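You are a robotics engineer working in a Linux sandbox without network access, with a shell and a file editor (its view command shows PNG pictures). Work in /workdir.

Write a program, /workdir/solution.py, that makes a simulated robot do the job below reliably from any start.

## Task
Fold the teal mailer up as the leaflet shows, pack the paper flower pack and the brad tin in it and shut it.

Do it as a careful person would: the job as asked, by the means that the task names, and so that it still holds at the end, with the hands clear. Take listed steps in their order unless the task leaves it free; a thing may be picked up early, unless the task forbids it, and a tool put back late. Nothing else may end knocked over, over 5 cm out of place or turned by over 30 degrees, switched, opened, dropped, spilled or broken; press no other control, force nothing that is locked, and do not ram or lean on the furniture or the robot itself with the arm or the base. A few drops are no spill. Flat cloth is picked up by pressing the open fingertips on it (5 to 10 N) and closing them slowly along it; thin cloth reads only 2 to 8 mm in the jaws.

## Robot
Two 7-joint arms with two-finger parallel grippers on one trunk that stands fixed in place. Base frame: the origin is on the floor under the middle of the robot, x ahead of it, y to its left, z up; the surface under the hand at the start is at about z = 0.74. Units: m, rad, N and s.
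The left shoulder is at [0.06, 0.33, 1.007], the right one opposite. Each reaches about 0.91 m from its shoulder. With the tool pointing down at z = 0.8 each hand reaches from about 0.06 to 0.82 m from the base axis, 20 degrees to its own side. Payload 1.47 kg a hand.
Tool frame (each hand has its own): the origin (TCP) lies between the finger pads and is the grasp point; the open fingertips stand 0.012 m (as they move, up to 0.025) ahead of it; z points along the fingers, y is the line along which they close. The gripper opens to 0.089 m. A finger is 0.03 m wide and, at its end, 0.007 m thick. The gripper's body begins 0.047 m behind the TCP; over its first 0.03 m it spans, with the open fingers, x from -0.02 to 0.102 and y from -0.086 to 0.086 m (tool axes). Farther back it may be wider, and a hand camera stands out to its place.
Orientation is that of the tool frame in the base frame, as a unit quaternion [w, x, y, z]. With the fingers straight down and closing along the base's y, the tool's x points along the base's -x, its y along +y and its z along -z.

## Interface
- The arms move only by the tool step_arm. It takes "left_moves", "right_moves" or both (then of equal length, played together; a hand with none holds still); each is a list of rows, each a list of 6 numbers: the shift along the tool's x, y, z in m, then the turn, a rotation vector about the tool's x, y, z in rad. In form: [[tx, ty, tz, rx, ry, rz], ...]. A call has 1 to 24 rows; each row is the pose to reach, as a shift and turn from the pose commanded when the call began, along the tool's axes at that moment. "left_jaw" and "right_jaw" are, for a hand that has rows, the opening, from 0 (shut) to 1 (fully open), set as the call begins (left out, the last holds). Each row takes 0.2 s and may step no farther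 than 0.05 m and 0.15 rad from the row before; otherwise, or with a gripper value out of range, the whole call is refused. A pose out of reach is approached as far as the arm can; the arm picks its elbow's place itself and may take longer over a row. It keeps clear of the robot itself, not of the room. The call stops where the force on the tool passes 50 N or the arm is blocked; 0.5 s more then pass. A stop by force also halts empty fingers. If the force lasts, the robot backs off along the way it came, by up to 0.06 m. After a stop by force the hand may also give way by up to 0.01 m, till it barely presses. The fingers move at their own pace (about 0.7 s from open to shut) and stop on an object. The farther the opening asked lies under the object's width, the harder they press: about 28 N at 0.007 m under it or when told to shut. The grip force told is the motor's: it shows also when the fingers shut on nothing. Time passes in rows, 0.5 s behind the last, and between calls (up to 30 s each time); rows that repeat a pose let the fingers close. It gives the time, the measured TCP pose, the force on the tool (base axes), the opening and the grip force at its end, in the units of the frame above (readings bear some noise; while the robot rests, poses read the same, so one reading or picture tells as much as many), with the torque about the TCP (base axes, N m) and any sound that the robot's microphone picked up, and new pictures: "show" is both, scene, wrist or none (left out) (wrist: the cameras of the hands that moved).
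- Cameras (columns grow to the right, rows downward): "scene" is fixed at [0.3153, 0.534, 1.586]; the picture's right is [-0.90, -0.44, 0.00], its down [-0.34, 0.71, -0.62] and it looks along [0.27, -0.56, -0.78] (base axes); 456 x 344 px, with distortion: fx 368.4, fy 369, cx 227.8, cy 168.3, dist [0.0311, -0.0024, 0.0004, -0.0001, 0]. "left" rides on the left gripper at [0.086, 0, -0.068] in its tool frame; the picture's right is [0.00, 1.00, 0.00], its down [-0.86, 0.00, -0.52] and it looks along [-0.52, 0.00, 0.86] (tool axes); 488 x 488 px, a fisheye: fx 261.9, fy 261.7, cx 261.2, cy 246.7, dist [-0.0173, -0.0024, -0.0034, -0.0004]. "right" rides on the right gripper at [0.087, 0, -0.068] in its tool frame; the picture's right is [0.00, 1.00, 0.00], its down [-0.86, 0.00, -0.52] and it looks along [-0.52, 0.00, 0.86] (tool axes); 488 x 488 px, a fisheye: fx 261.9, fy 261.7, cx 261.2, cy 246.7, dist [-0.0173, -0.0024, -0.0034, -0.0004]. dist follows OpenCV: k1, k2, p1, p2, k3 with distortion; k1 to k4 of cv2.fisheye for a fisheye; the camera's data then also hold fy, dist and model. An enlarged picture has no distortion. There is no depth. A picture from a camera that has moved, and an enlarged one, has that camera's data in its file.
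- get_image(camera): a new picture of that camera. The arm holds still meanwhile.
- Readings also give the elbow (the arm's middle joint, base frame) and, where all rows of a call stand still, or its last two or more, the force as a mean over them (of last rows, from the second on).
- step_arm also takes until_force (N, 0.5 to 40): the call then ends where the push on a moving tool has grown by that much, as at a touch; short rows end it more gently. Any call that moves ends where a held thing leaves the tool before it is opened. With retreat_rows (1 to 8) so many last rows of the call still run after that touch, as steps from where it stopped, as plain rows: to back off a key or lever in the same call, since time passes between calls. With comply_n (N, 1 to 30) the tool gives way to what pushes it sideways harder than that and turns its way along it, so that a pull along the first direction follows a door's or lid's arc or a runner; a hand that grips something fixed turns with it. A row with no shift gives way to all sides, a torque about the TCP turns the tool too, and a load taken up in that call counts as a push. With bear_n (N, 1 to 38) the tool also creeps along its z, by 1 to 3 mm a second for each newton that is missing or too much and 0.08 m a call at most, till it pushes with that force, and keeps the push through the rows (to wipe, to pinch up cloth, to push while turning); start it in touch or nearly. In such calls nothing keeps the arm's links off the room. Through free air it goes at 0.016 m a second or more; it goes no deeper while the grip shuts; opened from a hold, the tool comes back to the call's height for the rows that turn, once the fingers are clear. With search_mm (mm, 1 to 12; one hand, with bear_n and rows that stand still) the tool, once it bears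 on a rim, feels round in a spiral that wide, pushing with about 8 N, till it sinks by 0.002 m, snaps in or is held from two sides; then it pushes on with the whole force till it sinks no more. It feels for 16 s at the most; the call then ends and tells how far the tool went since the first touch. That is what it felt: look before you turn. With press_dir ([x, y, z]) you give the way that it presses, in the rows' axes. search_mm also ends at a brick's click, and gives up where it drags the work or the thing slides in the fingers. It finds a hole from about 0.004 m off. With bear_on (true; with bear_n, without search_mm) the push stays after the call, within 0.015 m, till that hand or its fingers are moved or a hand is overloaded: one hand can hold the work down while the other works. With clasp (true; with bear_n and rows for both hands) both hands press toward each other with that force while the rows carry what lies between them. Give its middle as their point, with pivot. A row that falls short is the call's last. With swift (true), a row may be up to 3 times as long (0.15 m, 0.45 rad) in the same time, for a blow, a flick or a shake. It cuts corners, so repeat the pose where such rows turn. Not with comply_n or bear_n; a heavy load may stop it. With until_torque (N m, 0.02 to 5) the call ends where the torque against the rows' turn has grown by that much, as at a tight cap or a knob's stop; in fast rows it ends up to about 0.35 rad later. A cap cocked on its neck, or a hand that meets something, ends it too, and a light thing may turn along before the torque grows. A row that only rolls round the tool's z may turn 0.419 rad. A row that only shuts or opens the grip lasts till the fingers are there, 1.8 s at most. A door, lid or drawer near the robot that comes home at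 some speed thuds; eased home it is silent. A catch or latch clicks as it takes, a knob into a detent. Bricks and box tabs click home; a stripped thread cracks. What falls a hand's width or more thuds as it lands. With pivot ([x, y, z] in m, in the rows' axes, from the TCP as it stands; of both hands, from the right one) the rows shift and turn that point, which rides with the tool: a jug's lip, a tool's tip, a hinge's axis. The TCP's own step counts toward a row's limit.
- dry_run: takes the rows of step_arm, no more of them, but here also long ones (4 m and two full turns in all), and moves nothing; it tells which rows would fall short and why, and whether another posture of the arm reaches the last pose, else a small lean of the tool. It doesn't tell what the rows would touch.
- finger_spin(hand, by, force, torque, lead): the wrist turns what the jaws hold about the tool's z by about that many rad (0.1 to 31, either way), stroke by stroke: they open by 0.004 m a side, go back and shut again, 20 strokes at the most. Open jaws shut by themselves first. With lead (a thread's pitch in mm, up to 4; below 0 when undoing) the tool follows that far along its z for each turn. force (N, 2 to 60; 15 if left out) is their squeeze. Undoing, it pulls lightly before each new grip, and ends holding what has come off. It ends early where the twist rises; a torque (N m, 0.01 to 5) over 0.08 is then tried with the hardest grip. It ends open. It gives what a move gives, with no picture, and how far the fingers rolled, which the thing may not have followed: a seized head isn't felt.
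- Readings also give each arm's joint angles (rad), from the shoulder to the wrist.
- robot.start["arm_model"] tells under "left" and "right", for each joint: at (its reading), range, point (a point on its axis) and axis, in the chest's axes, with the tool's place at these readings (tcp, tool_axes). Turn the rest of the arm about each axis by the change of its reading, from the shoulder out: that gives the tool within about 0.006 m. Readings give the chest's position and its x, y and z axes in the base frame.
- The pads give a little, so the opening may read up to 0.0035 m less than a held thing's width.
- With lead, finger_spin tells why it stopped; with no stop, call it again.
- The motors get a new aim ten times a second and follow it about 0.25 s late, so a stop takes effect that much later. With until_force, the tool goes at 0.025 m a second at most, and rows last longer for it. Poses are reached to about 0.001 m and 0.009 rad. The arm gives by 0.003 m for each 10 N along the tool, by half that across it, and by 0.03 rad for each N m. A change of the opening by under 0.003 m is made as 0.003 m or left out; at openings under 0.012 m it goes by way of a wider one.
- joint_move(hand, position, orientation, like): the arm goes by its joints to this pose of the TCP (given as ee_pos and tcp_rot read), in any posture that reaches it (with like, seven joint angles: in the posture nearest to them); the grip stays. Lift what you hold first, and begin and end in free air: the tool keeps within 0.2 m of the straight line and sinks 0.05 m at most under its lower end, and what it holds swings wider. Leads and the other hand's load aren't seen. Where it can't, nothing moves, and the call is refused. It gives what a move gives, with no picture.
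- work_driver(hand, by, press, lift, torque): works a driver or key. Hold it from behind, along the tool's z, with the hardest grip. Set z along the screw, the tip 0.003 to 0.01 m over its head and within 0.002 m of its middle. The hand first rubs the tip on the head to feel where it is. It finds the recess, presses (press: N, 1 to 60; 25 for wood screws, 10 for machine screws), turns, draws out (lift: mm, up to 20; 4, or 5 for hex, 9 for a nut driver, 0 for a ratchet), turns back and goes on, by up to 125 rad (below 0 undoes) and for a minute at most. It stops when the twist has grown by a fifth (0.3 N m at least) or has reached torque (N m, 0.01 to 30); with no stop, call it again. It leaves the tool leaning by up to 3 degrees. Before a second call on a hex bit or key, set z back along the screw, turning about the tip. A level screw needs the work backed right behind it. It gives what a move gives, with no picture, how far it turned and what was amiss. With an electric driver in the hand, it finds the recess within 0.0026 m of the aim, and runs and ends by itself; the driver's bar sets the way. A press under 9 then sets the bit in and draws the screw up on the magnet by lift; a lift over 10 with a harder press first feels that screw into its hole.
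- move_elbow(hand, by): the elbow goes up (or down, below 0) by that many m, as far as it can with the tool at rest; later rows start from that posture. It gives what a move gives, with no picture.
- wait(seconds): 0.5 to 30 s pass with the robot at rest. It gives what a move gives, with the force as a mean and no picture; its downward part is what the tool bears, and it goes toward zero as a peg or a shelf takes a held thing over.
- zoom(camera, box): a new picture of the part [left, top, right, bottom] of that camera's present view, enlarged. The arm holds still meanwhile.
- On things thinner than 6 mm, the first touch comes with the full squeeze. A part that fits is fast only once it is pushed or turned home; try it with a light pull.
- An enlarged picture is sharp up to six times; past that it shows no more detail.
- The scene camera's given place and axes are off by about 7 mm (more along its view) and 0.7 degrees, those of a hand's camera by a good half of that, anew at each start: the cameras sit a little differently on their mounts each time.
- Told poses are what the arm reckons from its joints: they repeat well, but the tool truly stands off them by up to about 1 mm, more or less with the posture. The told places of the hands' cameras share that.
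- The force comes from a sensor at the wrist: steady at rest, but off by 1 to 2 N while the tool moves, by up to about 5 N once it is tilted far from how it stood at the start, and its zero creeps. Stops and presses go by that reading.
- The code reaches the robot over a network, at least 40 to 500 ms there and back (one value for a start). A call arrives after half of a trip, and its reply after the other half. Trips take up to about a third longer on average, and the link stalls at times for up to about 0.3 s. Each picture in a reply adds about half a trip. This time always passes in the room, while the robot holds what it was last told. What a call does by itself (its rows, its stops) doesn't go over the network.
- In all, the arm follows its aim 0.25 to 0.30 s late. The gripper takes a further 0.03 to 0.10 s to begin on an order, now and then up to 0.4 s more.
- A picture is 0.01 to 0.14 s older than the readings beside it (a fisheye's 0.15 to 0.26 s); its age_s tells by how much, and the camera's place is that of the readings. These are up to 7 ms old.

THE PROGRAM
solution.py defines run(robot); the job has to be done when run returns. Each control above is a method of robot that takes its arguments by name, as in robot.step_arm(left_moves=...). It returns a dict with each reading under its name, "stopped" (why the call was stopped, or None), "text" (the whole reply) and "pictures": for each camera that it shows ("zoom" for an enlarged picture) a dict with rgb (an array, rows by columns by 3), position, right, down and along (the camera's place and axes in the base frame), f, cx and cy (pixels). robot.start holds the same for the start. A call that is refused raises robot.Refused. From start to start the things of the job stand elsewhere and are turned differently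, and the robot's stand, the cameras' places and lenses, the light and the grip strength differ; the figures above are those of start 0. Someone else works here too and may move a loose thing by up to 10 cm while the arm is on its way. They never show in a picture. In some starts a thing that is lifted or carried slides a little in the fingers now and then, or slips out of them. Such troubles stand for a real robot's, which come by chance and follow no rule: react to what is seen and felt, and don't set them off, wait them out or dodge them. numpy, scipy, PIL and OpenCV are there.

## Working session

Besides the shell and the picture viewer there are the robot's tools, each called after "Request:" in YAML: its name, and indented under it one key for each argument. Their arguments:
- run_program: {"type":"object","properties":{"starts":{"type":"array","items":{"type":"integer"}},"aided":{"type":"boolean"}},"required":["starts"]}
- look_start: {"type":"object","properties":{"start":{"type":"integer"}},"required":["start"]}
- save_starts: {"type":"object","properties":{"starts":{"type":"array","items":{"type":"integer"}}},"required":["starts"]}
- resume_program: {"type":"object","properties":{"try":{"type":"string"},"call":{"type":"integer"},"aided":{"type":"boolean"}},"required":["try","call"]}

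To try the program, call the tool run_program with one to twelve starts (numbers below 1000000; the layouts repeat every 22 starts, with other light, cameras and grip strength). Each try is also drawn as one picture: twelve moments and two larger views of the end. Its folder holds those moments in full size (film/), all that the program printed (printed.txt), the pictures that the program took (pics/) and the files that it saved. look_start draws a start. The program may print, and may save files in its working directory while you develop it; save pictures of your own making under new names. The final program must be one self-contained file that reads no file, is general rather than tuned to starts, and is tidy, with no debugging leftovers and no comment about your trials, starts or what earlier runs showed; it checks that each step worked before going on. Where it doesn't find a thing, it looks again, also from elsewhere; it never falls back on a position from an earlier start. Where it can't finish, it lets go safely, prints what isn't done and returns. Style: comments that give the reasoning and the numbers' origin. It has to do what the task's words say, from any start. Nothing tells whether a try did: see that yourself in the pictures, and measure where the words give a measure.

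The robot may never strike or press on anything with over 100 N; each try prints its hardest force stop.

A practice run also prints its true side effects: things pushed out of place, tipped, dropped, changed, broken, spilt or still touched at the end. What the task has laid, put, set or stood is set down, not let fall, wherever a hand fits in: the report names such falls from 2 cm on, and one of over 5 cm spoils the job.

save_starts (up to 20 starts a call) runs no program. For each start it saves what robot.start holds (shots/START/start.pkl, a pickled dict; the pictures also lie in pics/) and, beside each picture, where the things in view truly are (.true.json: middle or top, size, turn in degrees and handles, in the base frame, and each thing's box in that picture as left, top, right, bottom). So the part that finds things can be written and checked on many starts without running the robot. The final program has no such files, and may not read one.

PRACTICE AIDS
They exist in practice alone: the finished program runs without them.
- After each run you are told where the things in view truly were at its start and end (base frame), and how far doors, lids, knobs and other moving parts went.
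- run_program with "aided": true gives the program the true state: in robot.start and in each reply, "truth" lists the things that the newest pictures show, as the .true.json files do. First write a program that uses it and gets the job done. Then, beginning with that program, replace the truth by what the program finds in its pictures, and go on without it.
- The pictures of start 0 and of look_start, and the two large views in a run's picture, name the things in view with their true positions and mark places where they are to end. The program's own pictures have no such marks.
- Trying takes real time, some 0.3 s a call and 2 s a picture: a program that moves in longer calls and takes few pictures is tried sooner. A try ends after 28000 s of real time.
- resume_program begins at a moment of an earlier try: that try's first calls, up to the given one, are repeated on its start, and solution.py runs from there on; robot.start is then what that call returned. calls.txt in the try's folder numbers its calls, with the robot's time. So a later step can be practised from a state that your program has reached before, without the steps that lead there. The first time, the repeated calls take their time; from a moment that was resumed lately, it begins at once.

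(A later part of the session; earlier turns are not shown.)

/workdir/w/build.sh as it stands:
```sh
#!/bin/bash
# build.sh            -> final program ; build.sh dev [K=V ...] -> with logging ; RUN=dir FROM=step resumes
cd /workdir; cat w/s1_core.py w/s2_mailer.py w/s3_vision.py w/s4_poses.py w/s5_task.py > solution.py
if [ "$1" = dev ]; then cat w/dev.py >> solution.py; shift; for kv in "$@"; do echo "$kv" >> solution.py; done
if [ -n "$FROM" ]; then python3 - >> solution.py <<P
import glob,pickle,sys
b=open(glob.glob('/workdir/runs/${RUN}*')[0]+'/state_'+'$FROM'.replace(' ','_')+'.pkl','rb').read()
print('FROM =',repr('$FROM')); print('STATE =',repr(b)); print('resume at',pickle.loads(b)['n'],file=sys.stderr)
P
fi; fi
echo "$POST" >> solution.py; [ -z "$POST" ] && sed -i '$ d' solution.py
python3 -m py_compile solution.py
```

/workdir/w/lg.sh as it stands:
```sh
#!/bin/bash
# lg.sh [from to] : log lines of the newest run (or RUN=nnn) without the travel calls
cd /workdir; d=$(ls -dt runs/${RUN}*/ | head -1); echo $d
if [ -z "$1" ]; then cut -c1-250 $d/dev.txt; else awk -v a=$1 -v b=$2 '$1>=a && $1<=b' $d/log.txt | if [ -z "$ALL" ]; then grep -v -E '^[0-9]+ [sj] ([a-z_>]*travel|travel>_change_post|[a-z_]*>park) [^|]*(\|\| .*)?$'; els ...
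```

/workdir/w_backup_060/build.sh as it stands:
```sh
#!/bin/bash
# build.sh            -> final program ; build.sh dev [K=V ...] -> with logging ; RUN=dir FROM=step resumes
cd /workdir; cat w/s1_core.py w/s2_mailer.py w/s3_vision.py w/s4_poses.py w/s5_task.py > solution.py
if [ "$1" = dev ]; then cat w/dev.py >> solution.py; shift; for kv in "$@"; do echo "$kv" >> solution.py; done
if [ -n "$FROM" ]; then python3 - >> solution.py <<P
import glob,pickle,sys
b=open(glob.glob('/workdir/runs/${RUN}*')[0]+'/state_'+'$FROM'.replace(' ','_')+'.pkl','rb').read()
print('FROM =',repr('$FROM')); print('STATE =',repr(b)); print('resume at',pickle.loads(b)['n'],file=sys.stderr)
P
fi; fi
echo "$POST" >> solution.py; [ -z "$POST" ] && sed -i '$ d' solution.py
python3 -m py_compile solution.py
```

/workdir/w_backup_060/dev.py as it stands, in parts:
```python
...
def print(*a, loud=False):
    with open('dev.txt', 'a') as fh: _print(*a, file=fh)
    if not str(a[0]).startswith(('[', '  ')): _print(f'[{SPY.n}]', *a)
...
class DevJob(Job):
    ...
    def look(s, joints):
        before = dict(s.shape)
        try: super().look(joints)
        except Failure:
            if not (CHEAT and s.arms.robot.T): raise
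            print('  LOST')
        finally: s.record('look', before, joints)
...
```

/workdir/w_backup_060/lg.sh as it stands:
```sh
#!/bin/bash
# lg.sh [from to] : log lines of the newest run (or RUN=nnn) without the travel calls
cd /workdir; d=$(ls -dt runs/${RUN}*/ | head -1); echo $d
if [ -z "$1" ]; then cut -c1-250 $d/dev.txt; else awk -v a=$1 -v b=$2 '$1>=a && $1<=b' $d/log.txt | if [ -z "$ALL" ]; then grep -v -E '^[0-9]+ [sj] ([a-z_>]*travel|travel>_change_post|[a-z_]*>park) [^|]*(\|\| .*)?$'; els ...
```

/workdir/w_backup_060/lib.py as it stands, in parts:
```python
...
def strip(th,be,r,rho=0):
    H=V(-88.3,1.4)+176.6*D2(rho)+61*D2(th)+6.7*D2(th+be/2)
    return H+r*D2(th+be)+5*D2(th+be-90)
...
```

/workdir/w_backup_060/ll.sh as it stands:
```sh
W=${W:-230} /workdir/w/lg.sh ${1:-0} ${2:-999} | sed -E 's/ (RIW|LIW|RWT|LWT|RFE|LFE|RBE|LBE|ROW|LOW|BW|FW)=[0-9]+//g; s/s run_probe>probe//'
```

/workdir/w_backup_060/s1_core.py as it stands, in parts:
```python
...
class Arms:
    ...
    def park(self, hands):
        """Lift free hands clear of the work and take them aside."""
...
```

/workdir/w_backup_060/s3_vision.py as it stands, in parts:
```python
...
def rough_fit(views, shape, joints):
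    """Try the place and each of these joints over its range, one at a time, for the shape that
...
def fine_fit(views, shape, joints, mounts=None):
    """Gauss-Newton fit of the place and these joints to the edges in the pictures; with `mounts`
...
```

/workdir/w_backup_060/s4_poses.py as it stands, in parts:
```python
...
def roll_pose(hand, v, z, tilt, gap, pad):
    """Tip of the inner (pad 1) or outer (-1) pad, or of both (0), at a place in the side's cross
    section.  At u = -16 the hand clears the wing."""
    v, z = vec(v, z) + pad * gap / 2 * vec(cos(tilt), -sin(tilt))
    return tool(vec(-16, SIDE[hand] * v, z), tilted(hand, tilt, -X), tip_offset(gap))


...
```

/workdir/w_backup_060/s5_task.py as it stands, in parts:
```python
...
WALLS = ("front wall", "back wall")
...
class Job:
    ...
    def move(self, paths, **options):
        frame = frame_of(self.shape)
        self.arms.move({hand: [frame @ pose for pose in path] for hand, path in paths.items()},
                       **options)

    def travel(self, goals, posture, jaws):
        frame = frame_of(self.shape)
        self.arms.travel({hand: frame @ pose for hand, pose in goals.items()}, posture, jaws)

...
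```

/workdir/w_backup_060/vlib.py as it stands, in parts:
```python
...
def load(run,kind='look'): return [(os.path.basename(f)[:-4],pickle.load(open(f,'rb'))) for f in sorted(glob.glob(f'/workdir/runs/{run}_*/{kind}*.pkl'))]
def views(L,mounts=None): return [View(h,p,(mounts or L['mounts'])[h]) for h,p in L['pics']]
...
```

```bash
cd /workdir && cat w/pr.sh; cat > w/p_top.py <<'E'
def probe(job):
    for hand, trials in (("left", ((82, 57, -16), (82, 55, -16), (82, 53, -16), (82, 51, -16))), ("right", ((79, 57, -16), (79, 55, -16), (77, 55, -16), (77, 53, -16)))):
        job.travel({hand: roll_pose(hand, 85, 90, 0, 0, 0)}, "down", 0)
        for v, depth, u in trials:
            job.move({hand: [roll_pose(hand, v, z, 0, 0, 0) for z in (66, depth)]}, step=3, dwell=2)
            job.move({hand: [roll_pose(hand, 85, 90, 0, 0, 0)]}, step=10, dwell=3)
        job.arms.park([hand])
    job.look(strip("left") + strip("right"))
E
RUN=060_start30 FROM='paper flower pack packed' w/pr.sh p_top.py
```

```text
#!/bin/bash
# pr.sh probe.py K=V...  (RUN, FROM in env)
cd /workdir; p=$1; shift; w/build.sh dev "CHEAT=False" "run=run_probe" "$@"; cat $p >> solution.pyresume at 367
cat: p_top.py: No such file or directory
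```

```bash
cd /workdir && RUN=060_start30 FROM='paper flower pack packed' w/pr.sh w/p_top.py; tail -3 solution.py | cut -c1-100
```

```text
            job.move({hand: [roll_pose(hand, 85, 90, 0, 0, 0)]}, step=10, dwell=3)
        job.arms.park([hand])
    job.look(strip("left") + strip("right"))resume at 367
```

Request:
resume_program:
  try: "060_start30"
  call: 367
  aided: true

```text
start 30: the program ran to its end; ended at 757 s after 34 calls; force stops 0; side effects: none; picture: runs/061_start30/film.png
truly, at the start (base frame, m): teal mailer middle [0.51, -0.024, 0.741], turned -82.0 degrees; paper flower pack middle [0.509, 0.353, 0.749], turned -17.0 degrees; teal mailer inside top [0.514, -0.024, 0.743], turned -82.0 degrees; brad tin middle [0.579, -0.311, 0.749], turned 151.0 degrees; teal mailer left inner wall middle [0.485, 0.16, 0.741], turned to 0.0 degrees (shut 90.0, open 0.0); teal mailer left wall top middle [0.49, 0.127, 0.741], turned to 0.0 degrees (shut 90.0, open 0.0); teal mailer right front ear middle [0.442, -0.143, 0.741], turned to -0.0 degrees (shut 90.0, open 0.0); teal mailer left outer wall middle [0.494, 0.094, 0.741], turned to -0.0 degrees (shut 90.0, open 0.0); teal mailer right inner wall middle [0.535, -0.209, 0.741], turned to 0.0 degrees (shut 90.0, open 0.0); teal mailer right wall top middle [0.53, -0.176, 0.741], turned to 0.0 degrees (shut 90.0, open 0.0); teal mailer left front ear middle [0.414, 0.072, 0.741], turned to -0.0 degrees (shut 90.0, open 0.0); teal mailer left back ear middle [0.577, 0.094, 0.741], turned to 0.0 degrees (shut 90.0, open 0.0); teal mailer right outer wall middle [0.526, -0.142, 0.741], turned to -0.0 degrees (shut 90.0, open 0.0); teal mailer front wall middle [0.427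, -0.035, 0.741], turned to 0.0 degrees (shut 90.0, open 0.0); teal mailer left lid wing middle [0.662, 0.097, 0.741], turned to 0.0 degrees (shut 90.0, open 0.0); teal mailer right back ear middle [0.606, -0.121, 0.741], turned to 0.0 degrees (shut 90.0, open 0.0)
truly, at the end (base frame, m): teal mailer middle [0.493, -0.004, 0.741], turned -88.0 degrees; paper flower pack middle [0.612, 0.353, 0.749], turned -120.0 degrees; teal mailer inside top [0.497, -0.004, 0.743], turned -88.0 degrees; brad tin middle [0.599, -0.309, 0.749], turned 151.0 degrees; teal mailer right lid wing middle [0.548, -0.102, 0.855], turned to 0.2 degrees (shut 90.0, open 0.0); teal mailer left lid wing middle [0.542, 0.097, 0.855], turned to 0.3 degrees (shut 90.0, open 0.0); teal mailer right wall top middle [0.496, -0.089, 0.803], turned to 88.1 degrees (shut 90.0, open 0.0); teal mailer left wall top middle [0.49, 0.081, 0.802], turned to 92.9 degrees (shut 90.0, open 0.0); teal mailer right outer wall middle [0.496, -0.092, 0.772], turned to 89.5 degrees (shut 90.0, open 0.0); teal mailer right back ear middle [0.526, -0.088, 0.771], turned to 89.5 degrees (shut 90.0, open 0.0); teal mailer right inner wall middle [0.495, -0.085, 0.773], turned to 91.2 degrees (shut 90.0, open 0.0); teal mailer left outer wall middle [0.49, 0.085, 0.772], turned to 89.5 degrees (shut 90.0, open 0.0); teal mailer tuck flap middle [0.543, -0.002, 0.933], turned to -0.0 degrees (shut 90.0, open 0.0); teal mailer left inner wall middle [0.491, 0.078, 0.772], turned to 86.4 degrees (shut 90.0, open 0.0); teal mailer lid middle [0.545, -0.002, 0.854], turned to 2.5 degrees (shut 90.0, open 0.0); teal mailer back wall middle [0.547, -0.002, 0.772], turned to 89.4 degrees (shut 90.0, open 0.0)
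truly, parts that move: teal mailer left inner wall turns from 90 (shut) to 0 (open) degrees: 0 at the start, 0 to 109.8 on the way, 86.4 at the end; teal mailer left wall top turns from 90 (shut) to 0 (open) degrees: 0 at the start, 0 to 99.2 on the way, 92.9 at the end; teal mailer right front ear turns from 90 (shut) to 0 (open) degrees: -0 at the start, -0 to 172 on the way, 89.5 at the end; teal mailer left outer wall turns from 90 (shut) to 0 (open) degrees: -0 at the start, -1.2 to 90.4 on the way, 89.5 at the end; teal mailer right inner wall turns from 90 (shut) to 0 (open) degrees: 0 at the start, 0 to 100 on the way, 91.2 at the end; teal mailer right wall top turns from 90 (shut) to 0 (open) degrees: 0 at the start, 0 to 98.9 on the way, 88.1 at the end; teal mailer left front ear turns from 90 (shut) to 0 (open) degrees: -0 at the start, -0 to 172 on the way, 89.5 at the end; teal mailer left back ear turns from 90 (shut) to 0 (open) degrees: 0 at the start, -0.4 to 172 on the way, 89.5 at the end
```

```bash
cd /workdir && W=260 w/lg.sh 0 60 | sed -E 's/ (RFE|LFE|RBE|LBE|BW|FW|lid)=[0-9]+//g; s/s run_probe>probe//'
```

```text
runs/061_start30/
5  L[-15.2 81.3 63.6] F[-4. 2.2 12.2] g0.0 e6.7 || M(494,1,1,t0) LWT=83 RWT=82 LOW=90 LIW=96
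6  L[-15.8 85.3 90.1] F[0. 0.7 -0.2] g0.0 e0.4 || M(494,1,1,t0) LWT=83 RWT=82 LOW=90 LIW=96
7  L[-14.8 80.4 63.1] F[-5.1 2.7 15.6] g0.0 e8.4 || M(495,0,1,t0) LWT=87 RWT=82 LOW=90 LIW=93
8  L[-16. 84.7 89.7] F[0.4 0.6 -0.4] g0.0 e0.4 || M(494,1,1,t0) LWT=87 RWT=82 LOW=90 LIW=92
9  L[-14.5 79.9 63.] F[-4.7 2. 17.] g0.0 e10.3 || M(496,0,1,t0) LWT=90 RWT=82 LOW=90 LIW=90
10  L[-15.9 85.3 89.8] F[0.1 0.8 -0.6] g0.0 e0.3 || M(495,2,1,t0) LWT=89 RWT=82 LOW=90 LIW=90
11  L[-15. 80.1 62.4] F[-7.3 4.1 20.1] g0.0 e11.6 || M(495,2,1,t0) LWT=94 RWT=82 LOW=90 LIW=86
12  L[-15.8 85.2 90.4] F[-0.2 0.9 -0.6] g0.0 e0.5 || M(495,3,1,t0) LWT=93 RWT=82 LOW=90 LIW=86
18  R[-15.3 -77.5 63.6] F[-3.8 -1.3 12.2] g0.0 e6.8 || M(495,3,1,t0) LWT=93 RWT=84 ROW=90 LIW=86 RIW=95
19  R[-16.5 -84.9 90.1] F[0.1 -0.2 0.1] g0.0 e0.4 || M(495,3,1,t0) LWT=93 RWT=84 ROW=90 LIW=86 RIW=95
20  R[-15.3 -77.1 63.3] F[-4.1 -0.8 13.8] g0.0 e8.6 || M(495,3,1,t0) LWT=93 RWT=88 ROW=90 LIW=86 RIW=91
21  R[-16.2 -84.8 90.] F[-0.3 0.2 0.2] g0.0 e0.1 || M(494,2,1,t0) LWT=93 RWT=88 ROW=90 LIW=86 RIW=91
22  R[-15.3 -75.1 60.8] F[-2. 0.3 9.4] g0.0 e6.2 || M(495,2,1,t0) LWT=93 RWT=88 ROW=90 LIW=86 RIW=91
23  R[-16.2 -85.1 90.4] F[0.1 0.1 0.] g0.0 e0.5 || M(493,-2,1,t0) LWT=93 RWT=88 ROW=90 LIW=86 RIW=91
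24  R[-15.7 -76.2 56.] F[-2.1 -0.5 5.4] g0.0 e3.2 || M(493,-2,2,t0) LWT=93 RWT=88 ROW=90 LIW=86 RIW=91
25  R[-16.3 -84.7 89.9] F[-0.2 0. 0.1] g0.0 e0.3 || M(493,-4,2,t0) LWT=93 RWT=88 ROW=90 LIW=86 RIW=91
```

```bash
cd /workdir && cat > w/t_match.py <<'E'
from vlib import *
import collections
from multiprocessing import Pool
def one(f):
    L=pickle.load(open(f,'rb'))
    if L['kind']=='look':
        V=views(L)[-2:]; s,m=fine_fit(V,L['after'],L['joints']); return ('look',L['joints'][-1:] or ('locked' if L['after']['left outer wall']>50 else 'flat',),m,f[-23:])
    if L['kind']=='survey':
        s,m=fine_fit(views(L),L['after'],()); return ('survey',(),m,f[-23:])
    T=L['T']; V=views(L)[-2:]; b=dict(L['before']); second=b['right outer wall']>30
    if second: b.update({'right outer wall':44,'right wall top':7,'right inner wall':6})
    s,m=fine_fit(V,b,WALLS+(strip('right') if second else ())); t=L['true']
    return ('wall',second,m,f"{f[-23:]} dx={s['x']-t['x']:+.1f} dy={s['y']-t['y']:+.1f} dyaw={s['yaw']-t['yaw']:+.1f} BW={T['back wall']['now']}{s['back wall']-T['back wall']['now']:+.1f} FW={T['front wall']['now']}{s['front wall']-T['front wall']['now']:+.1f}")
if __name__=='__main__':
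    F=sorted(glob.glob('/workdir/runs/058_*/look*.pkl')+glob.glob('/workdir/runs/060_*/look*.pkl'))
    R=Pool(4).map(one,F); D=collections.defaultdict(list)
    for k,j,m,f in R: D[k,j].append((round(m,2),f))
    for k,v in D.items():
        print(k,len(v),'median',np.median([x[0] for x in v]),sorted(v)[:2] if k[0]!='wall' else '')
        if k==('wall',True):
            for x in v: print('   ',*x)
E
cd w && time python3 t_match.py
```

```text
('survey', ()) 13 median 0.93 [(np.float64(0.86), '058_start19/look016.pkl'), (np.float64(0.89), '060_start29/look014.pkl')]
('look', ('flat',)) 34 median 0.96 [(np.float64(0.9), '058_start19/look022.pkl'), (np.float64(0.9), '058_start33/look080.pkl')]
('look', ('front wall',)) 15 median 0.97 [(np.float64(0.95), '058_start37/look073.pkl'), (np.float64(0.96), '058_start23/look124.pkl')]
('look', ('back wall',)) 13 median 0.96 [(np.float64(0.95), '058_start28/look119.pkl'), (np.float64(0.95), '058_start33/look153.pkl')]
('look', ('left back ear',)) 13 median 0.95 [(np.float64(0.94), '058_start28/look160.pkl'), (np.float64(0.94), '058_start33/look194.pkl')]
('look', ('right back ear',)) 13 median 0.95 [(np.float64(0.93), '060_start27/look235.pkl'), (np.float64(0.94), '058_start28/look201.pkl')]
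('wall', False) 13 median 0.83 
('wall', True) 13 median 0.63 
    0.6 058_start19/look256.pkl dx=-0.5 dy=+3.4 dyaw=+0.2 BW=87.5-0.3 FW=90.0+1.3
    0.63 058_start23/look294.pkl dx=-0.9 dy=+2.2 dyaw=+0.1 BW=88.5-0.6 FW=89.8+1.5
    0.66 058_start28/look254.pkl dx=+1.1 dy=+0.4 dyaw=-0.2 BW=87.2-0.2 FW=89.5-2.4
    0.64 058_start33/look289.pkl dx=-0.9 dy=+0.1 dyaw=+0.2 BW=88.0-0.2 FW=89.6-0.0
    0.62 058_start37/look312.pkl dx=+0.0 dy=+1.9 dyaw=-0.0 BW=88.9-0.4 FW=89.9+1.6
    0.66 058_start38/look272.pkl dx=-0.2 dy=+2.2 dyaw=+0.4 BW=89.9-0.2 FW=89.6-0.3
    0.63 060_start24/look302.pkl dx=-0.6 dy=+2.3 dyaw=+0.5 BW=89.8-0.4 FW=89.6+2.2
    0.57 060_start25/look271.pkl dx=-1.6 dy=+2.8 dyaw=+0.6 BW=87.0-0.8 FW=90.1+3.1
    0.65 060_start26/look302.pkl dx=-0.9 dy=+1.5 dyaw=+0.4 BW=89.2+0.0 FW=89.9+0.5
    0.6 060_start27/look289.pkl dx=-4.1 dy=+1.1 dyaw=+0.1 BW=90.0-1.1 FW=90.0+3.3
    0.63 060_start29/look287.pkl dx=-1.6 dy=+2.2 dyaw=+0.1 BW=87.6+0.4 FW=89.9+0.1
    0.52 060_start30/look291.pkl dx=-2.0 dy=+1.8 dyaw=+0.7 BW=88.5-1.0 FW=89.6+5.4
    0.68 060_start32/look288.pkl dx=-0.4 dy=+1.7 dyaw=-0.0 BW=88.7+0.0 FW=89.6-0.1
('look', ('right inner wall',)) 13 median 0.95 [(np.float64(0.92), '060_start32/look317.pkl'), (np.float64(0.93), '058_start28/look282.pkl')]
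('look', ('left inner wall',)) 13 median 0.96 [(np.float64(0.93), '058_start28/look328.pkl'), (np.float64(0.95), '060_start27/look364.pkl')]
('look', ('locked',)) 28 median 0.955 [(np.float64(0.04), '058_start23/look459.pkl'), (np.float64(0.67), '058_start23/look395.pkl')]
('look', ('right wing',)) 36 median 0.96 [(np.float64(0.89), '058_start28/look458.pkl'), (np.float64(0.91), '058_start28/look471.pkl')]
real	0m11.890s
user	0m22.238s
sys	0m0.841s
```

```bash
cd /workdir && cat > w/t_wall2.py <<'E'
from vlib import *
from multiprocessing import Pool
import time
def one(f):
    L=pickle.load(open(f,'rb'))
    if L['kind']!='wall': return
    T=L['T']; V=views(L)[-2:]; b=dict(L['before']); second=b['right outer wall']>30
    if second: b.update({'right outer wall':44,'right wall top':7,'right inner wall':6})
    out=f"{f[-23:-4]} {int(second)}"; J=WALLS+(strip('right')[:1] if second else ())
    for db,df in ((0,0),(12,0),(0,12),(25,25)):
        e={**b,'back wall':88+db,'front wall':90+df}
        s,m=fine_fit(V,e,J); r=rough_fit(V,e,J); r2={**e,**{k:r[k] for k in J}}; s2,m2=fine_fit(V,r2,J)
        out+=f" | {s['back wall']-T['back wall']['now']:+4.1f} {s['front wall']-T['front wall']['now']:+3.0f} > {s2['back wall']-T['back wall']['now']:+4.1f} {s2['front wall']-T['front wall']['now']:+3.0f}"
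    return out
if __name__=='__main__':
    F=sorted(glob.glob('/workdir/runs/058_*/look*.pkl')+glob.glob('/workdir/runs/060_*/look*.pkl'))
    for o in Pool(4).map(one,F):
        if o: print(o)
E
cd w && time python3 t_wall2.py
```

```text
058_start19/look242 0 | +0.1  +2 > +0.1  +2 | +14.0  +2 > +0.1  +2 | +0.1  +2 > +0.1  +2 | +28.8  +2 > +0.1  +2
058_start19/look256 1 | -0.3  +1 > -0.2  +1 | -0.3  +1 > -0.2  +1 | -0.3  +2 > -0.2  +1 | +24.7 +29 > -0.3  +1
058_start23/look280 0 | -0.2  +1 > -0.2  +1 | +14.2  +1 > -0.2  +1 | -0.2  +1 > -0.2  +1 | +27.8  +1 > -0.2  +1
058_start23/look294 1 | -0.5  +1 > -0.6  +2 | +3.6  +2 > -0.6  +2 | -0.5  +2 > -0.5  +2 | +25.7 +27 > -0.6  +2
058_start28/look240 0 | -0.7  +0 > -0.7  +0 | +16.1  +0 > -0.7  +0 | -0.7  +0 > -0.7  +0 | +27.6 +22 > -0.7  +0
058_start28/look254 1 | -0.2  -2 > -0.2  -2 | -0.2  -2 > -0.2  -2 | -0.2  -2 > -0.1 +16 | -0.2 +26 > -0.1 +16
058_start33/look275 0 | +0.0  +1 > +0.0  +1 | +11.7  +1 > +0.0  +1 | +0.0  +1 > +0.0  +1 | +25.4  +1 > +0.0  +1
058_start33/look289 1 | -0.4  +0 > -0.2  +0 | -0.4  +0 > -0.2  +0 | -0.2  +8 > -0.1  +8 | +26.6 +28 > -0.1  +9
058_start37/look298 0 | -0.2  +1 > -0.3 +57 | +13.5  +1 > -0.2  +1 | -0.2  +1 > -0.3 +57 | +26.8 +22 > -0.3 +57
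058_start37/look312 1 | -0.4  +2 > -0.4  +2 | -0.4  +2 > -0.4  +2 | -0.4  +2 > -0.5  +2 | +8.8 +29 > -0.5  +2
058_start38/look258 0 | -0.4  +1 > -0.4  +1 | +12.8  +1 > -0.4  +1 | -0.4  +1 > -0.4  +1 | +25.5 +20 > -0.4  +1
058_start38/look272 1 | -0.2  -0 > -0.2  -0 | -0.2  -0 > -0.2  -0 | -0.3  +8 > -0.3  +8 | -0.3 +26 > -0.2  -0
060_start24/look288 0 | +0.0  +1 > +0.0  +1 | +10.2  +1 > +0.0  +1 | +0.0  +1 > +0.0  +1 | +23.3  +1 > +0.0  +1
060_start24/look302 1 | -0.4  +2 > -0.4  +2 | -0.4  +2 > -0.4  +2 | -0.5 +12 > -0.5 +12 | +6.7 +32 > -0.7 -26
060_start25/look257 0 | -0.3  +1 > -0.3  +1 | +16.9  +1 > -0.3  +1 | -0.3  +1 > -0.3  +1 | +29.3 +24 > -0.3  +1
060_start25/look271 1 | -0.8  +3 > -0.8  +4 | +6.8  +4 > -0.8  +4 | -0.8  +4 > -0.8  +4 | +35.3 +33 > -0.8  +4
060_start26/look288 0 | +0.3  +1 > +0.3  +1 | +13.1  +1 > +0.3  +1 | +0.3  +1 > +0.3  +1 | +26.5 +20 > +0.3  +1
060_start26/look302 1 | +0.1  +0 > +0.0  +1 | +0.1  +1 > +0.0  +1 | +0.1  +1 > +0.0  +1 | +25.9 +31 > +0.1  +1
060_start27/look275 0 | -1.0  +2 > -1.0  +2 | +10.0  +2 > -1.0  +2 | -1.0  +2 > -1.0  +2 | +23.4  +3 > -1.0  +2
060_start27/look289 1 | -1.2  +3 > -1.1  +3 | -1.2  +3 > -1.1  +3 | -1.2  +4 > -1.1  +3 | +14.2 +36 > -1.1  +3
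060_start29/look273 0 | +0.2  +1 > +0.2  +1 | +13.4  +1 > +0.2  +1 | +0.2  +1 > +0.2  +1 | +27.0 +17 > +0.2  +1
060_start29/look287 1 | +0.3  +0 > +0.2  +0 | -0.1  +1 > +0.2  +0 | +0.3  +0 > +0.3  +0 | +33.0 +28 > +0.3  +0
060_start30/look277 0 | +0.1  +1 > +0.1  +2 | +11.5  +1 > +0.1  +2 | +0.1  +2 > +0.1  +2 | +25.7  +2 > +0.1  +1
060_start30/look291 1 | -1.0  +5 > -1.1  +5 | +6.8  +6 > -1.1  +5 | -1.0  +6 > -1.1  +6 | +24.5 +34 > -1.1  +6
060_start32/look274 0 | +0.1  +1 > +0.1  +1 | +11.8  +1 > +0.1  +1 | +0.1  +1 > +0.1  +1 | +25.2 +27 > +0.1  +1
060_start32/look288 1 | +0.0  -0 > +0.2  -1 | -0.0  -0 > +0.2  -1 | +0.0  -0 > +0.2  -0 | -0.5 +30 > +0.2  -0
real	0m22.066s
user	0m40.839s
sys	0m0.154s
```

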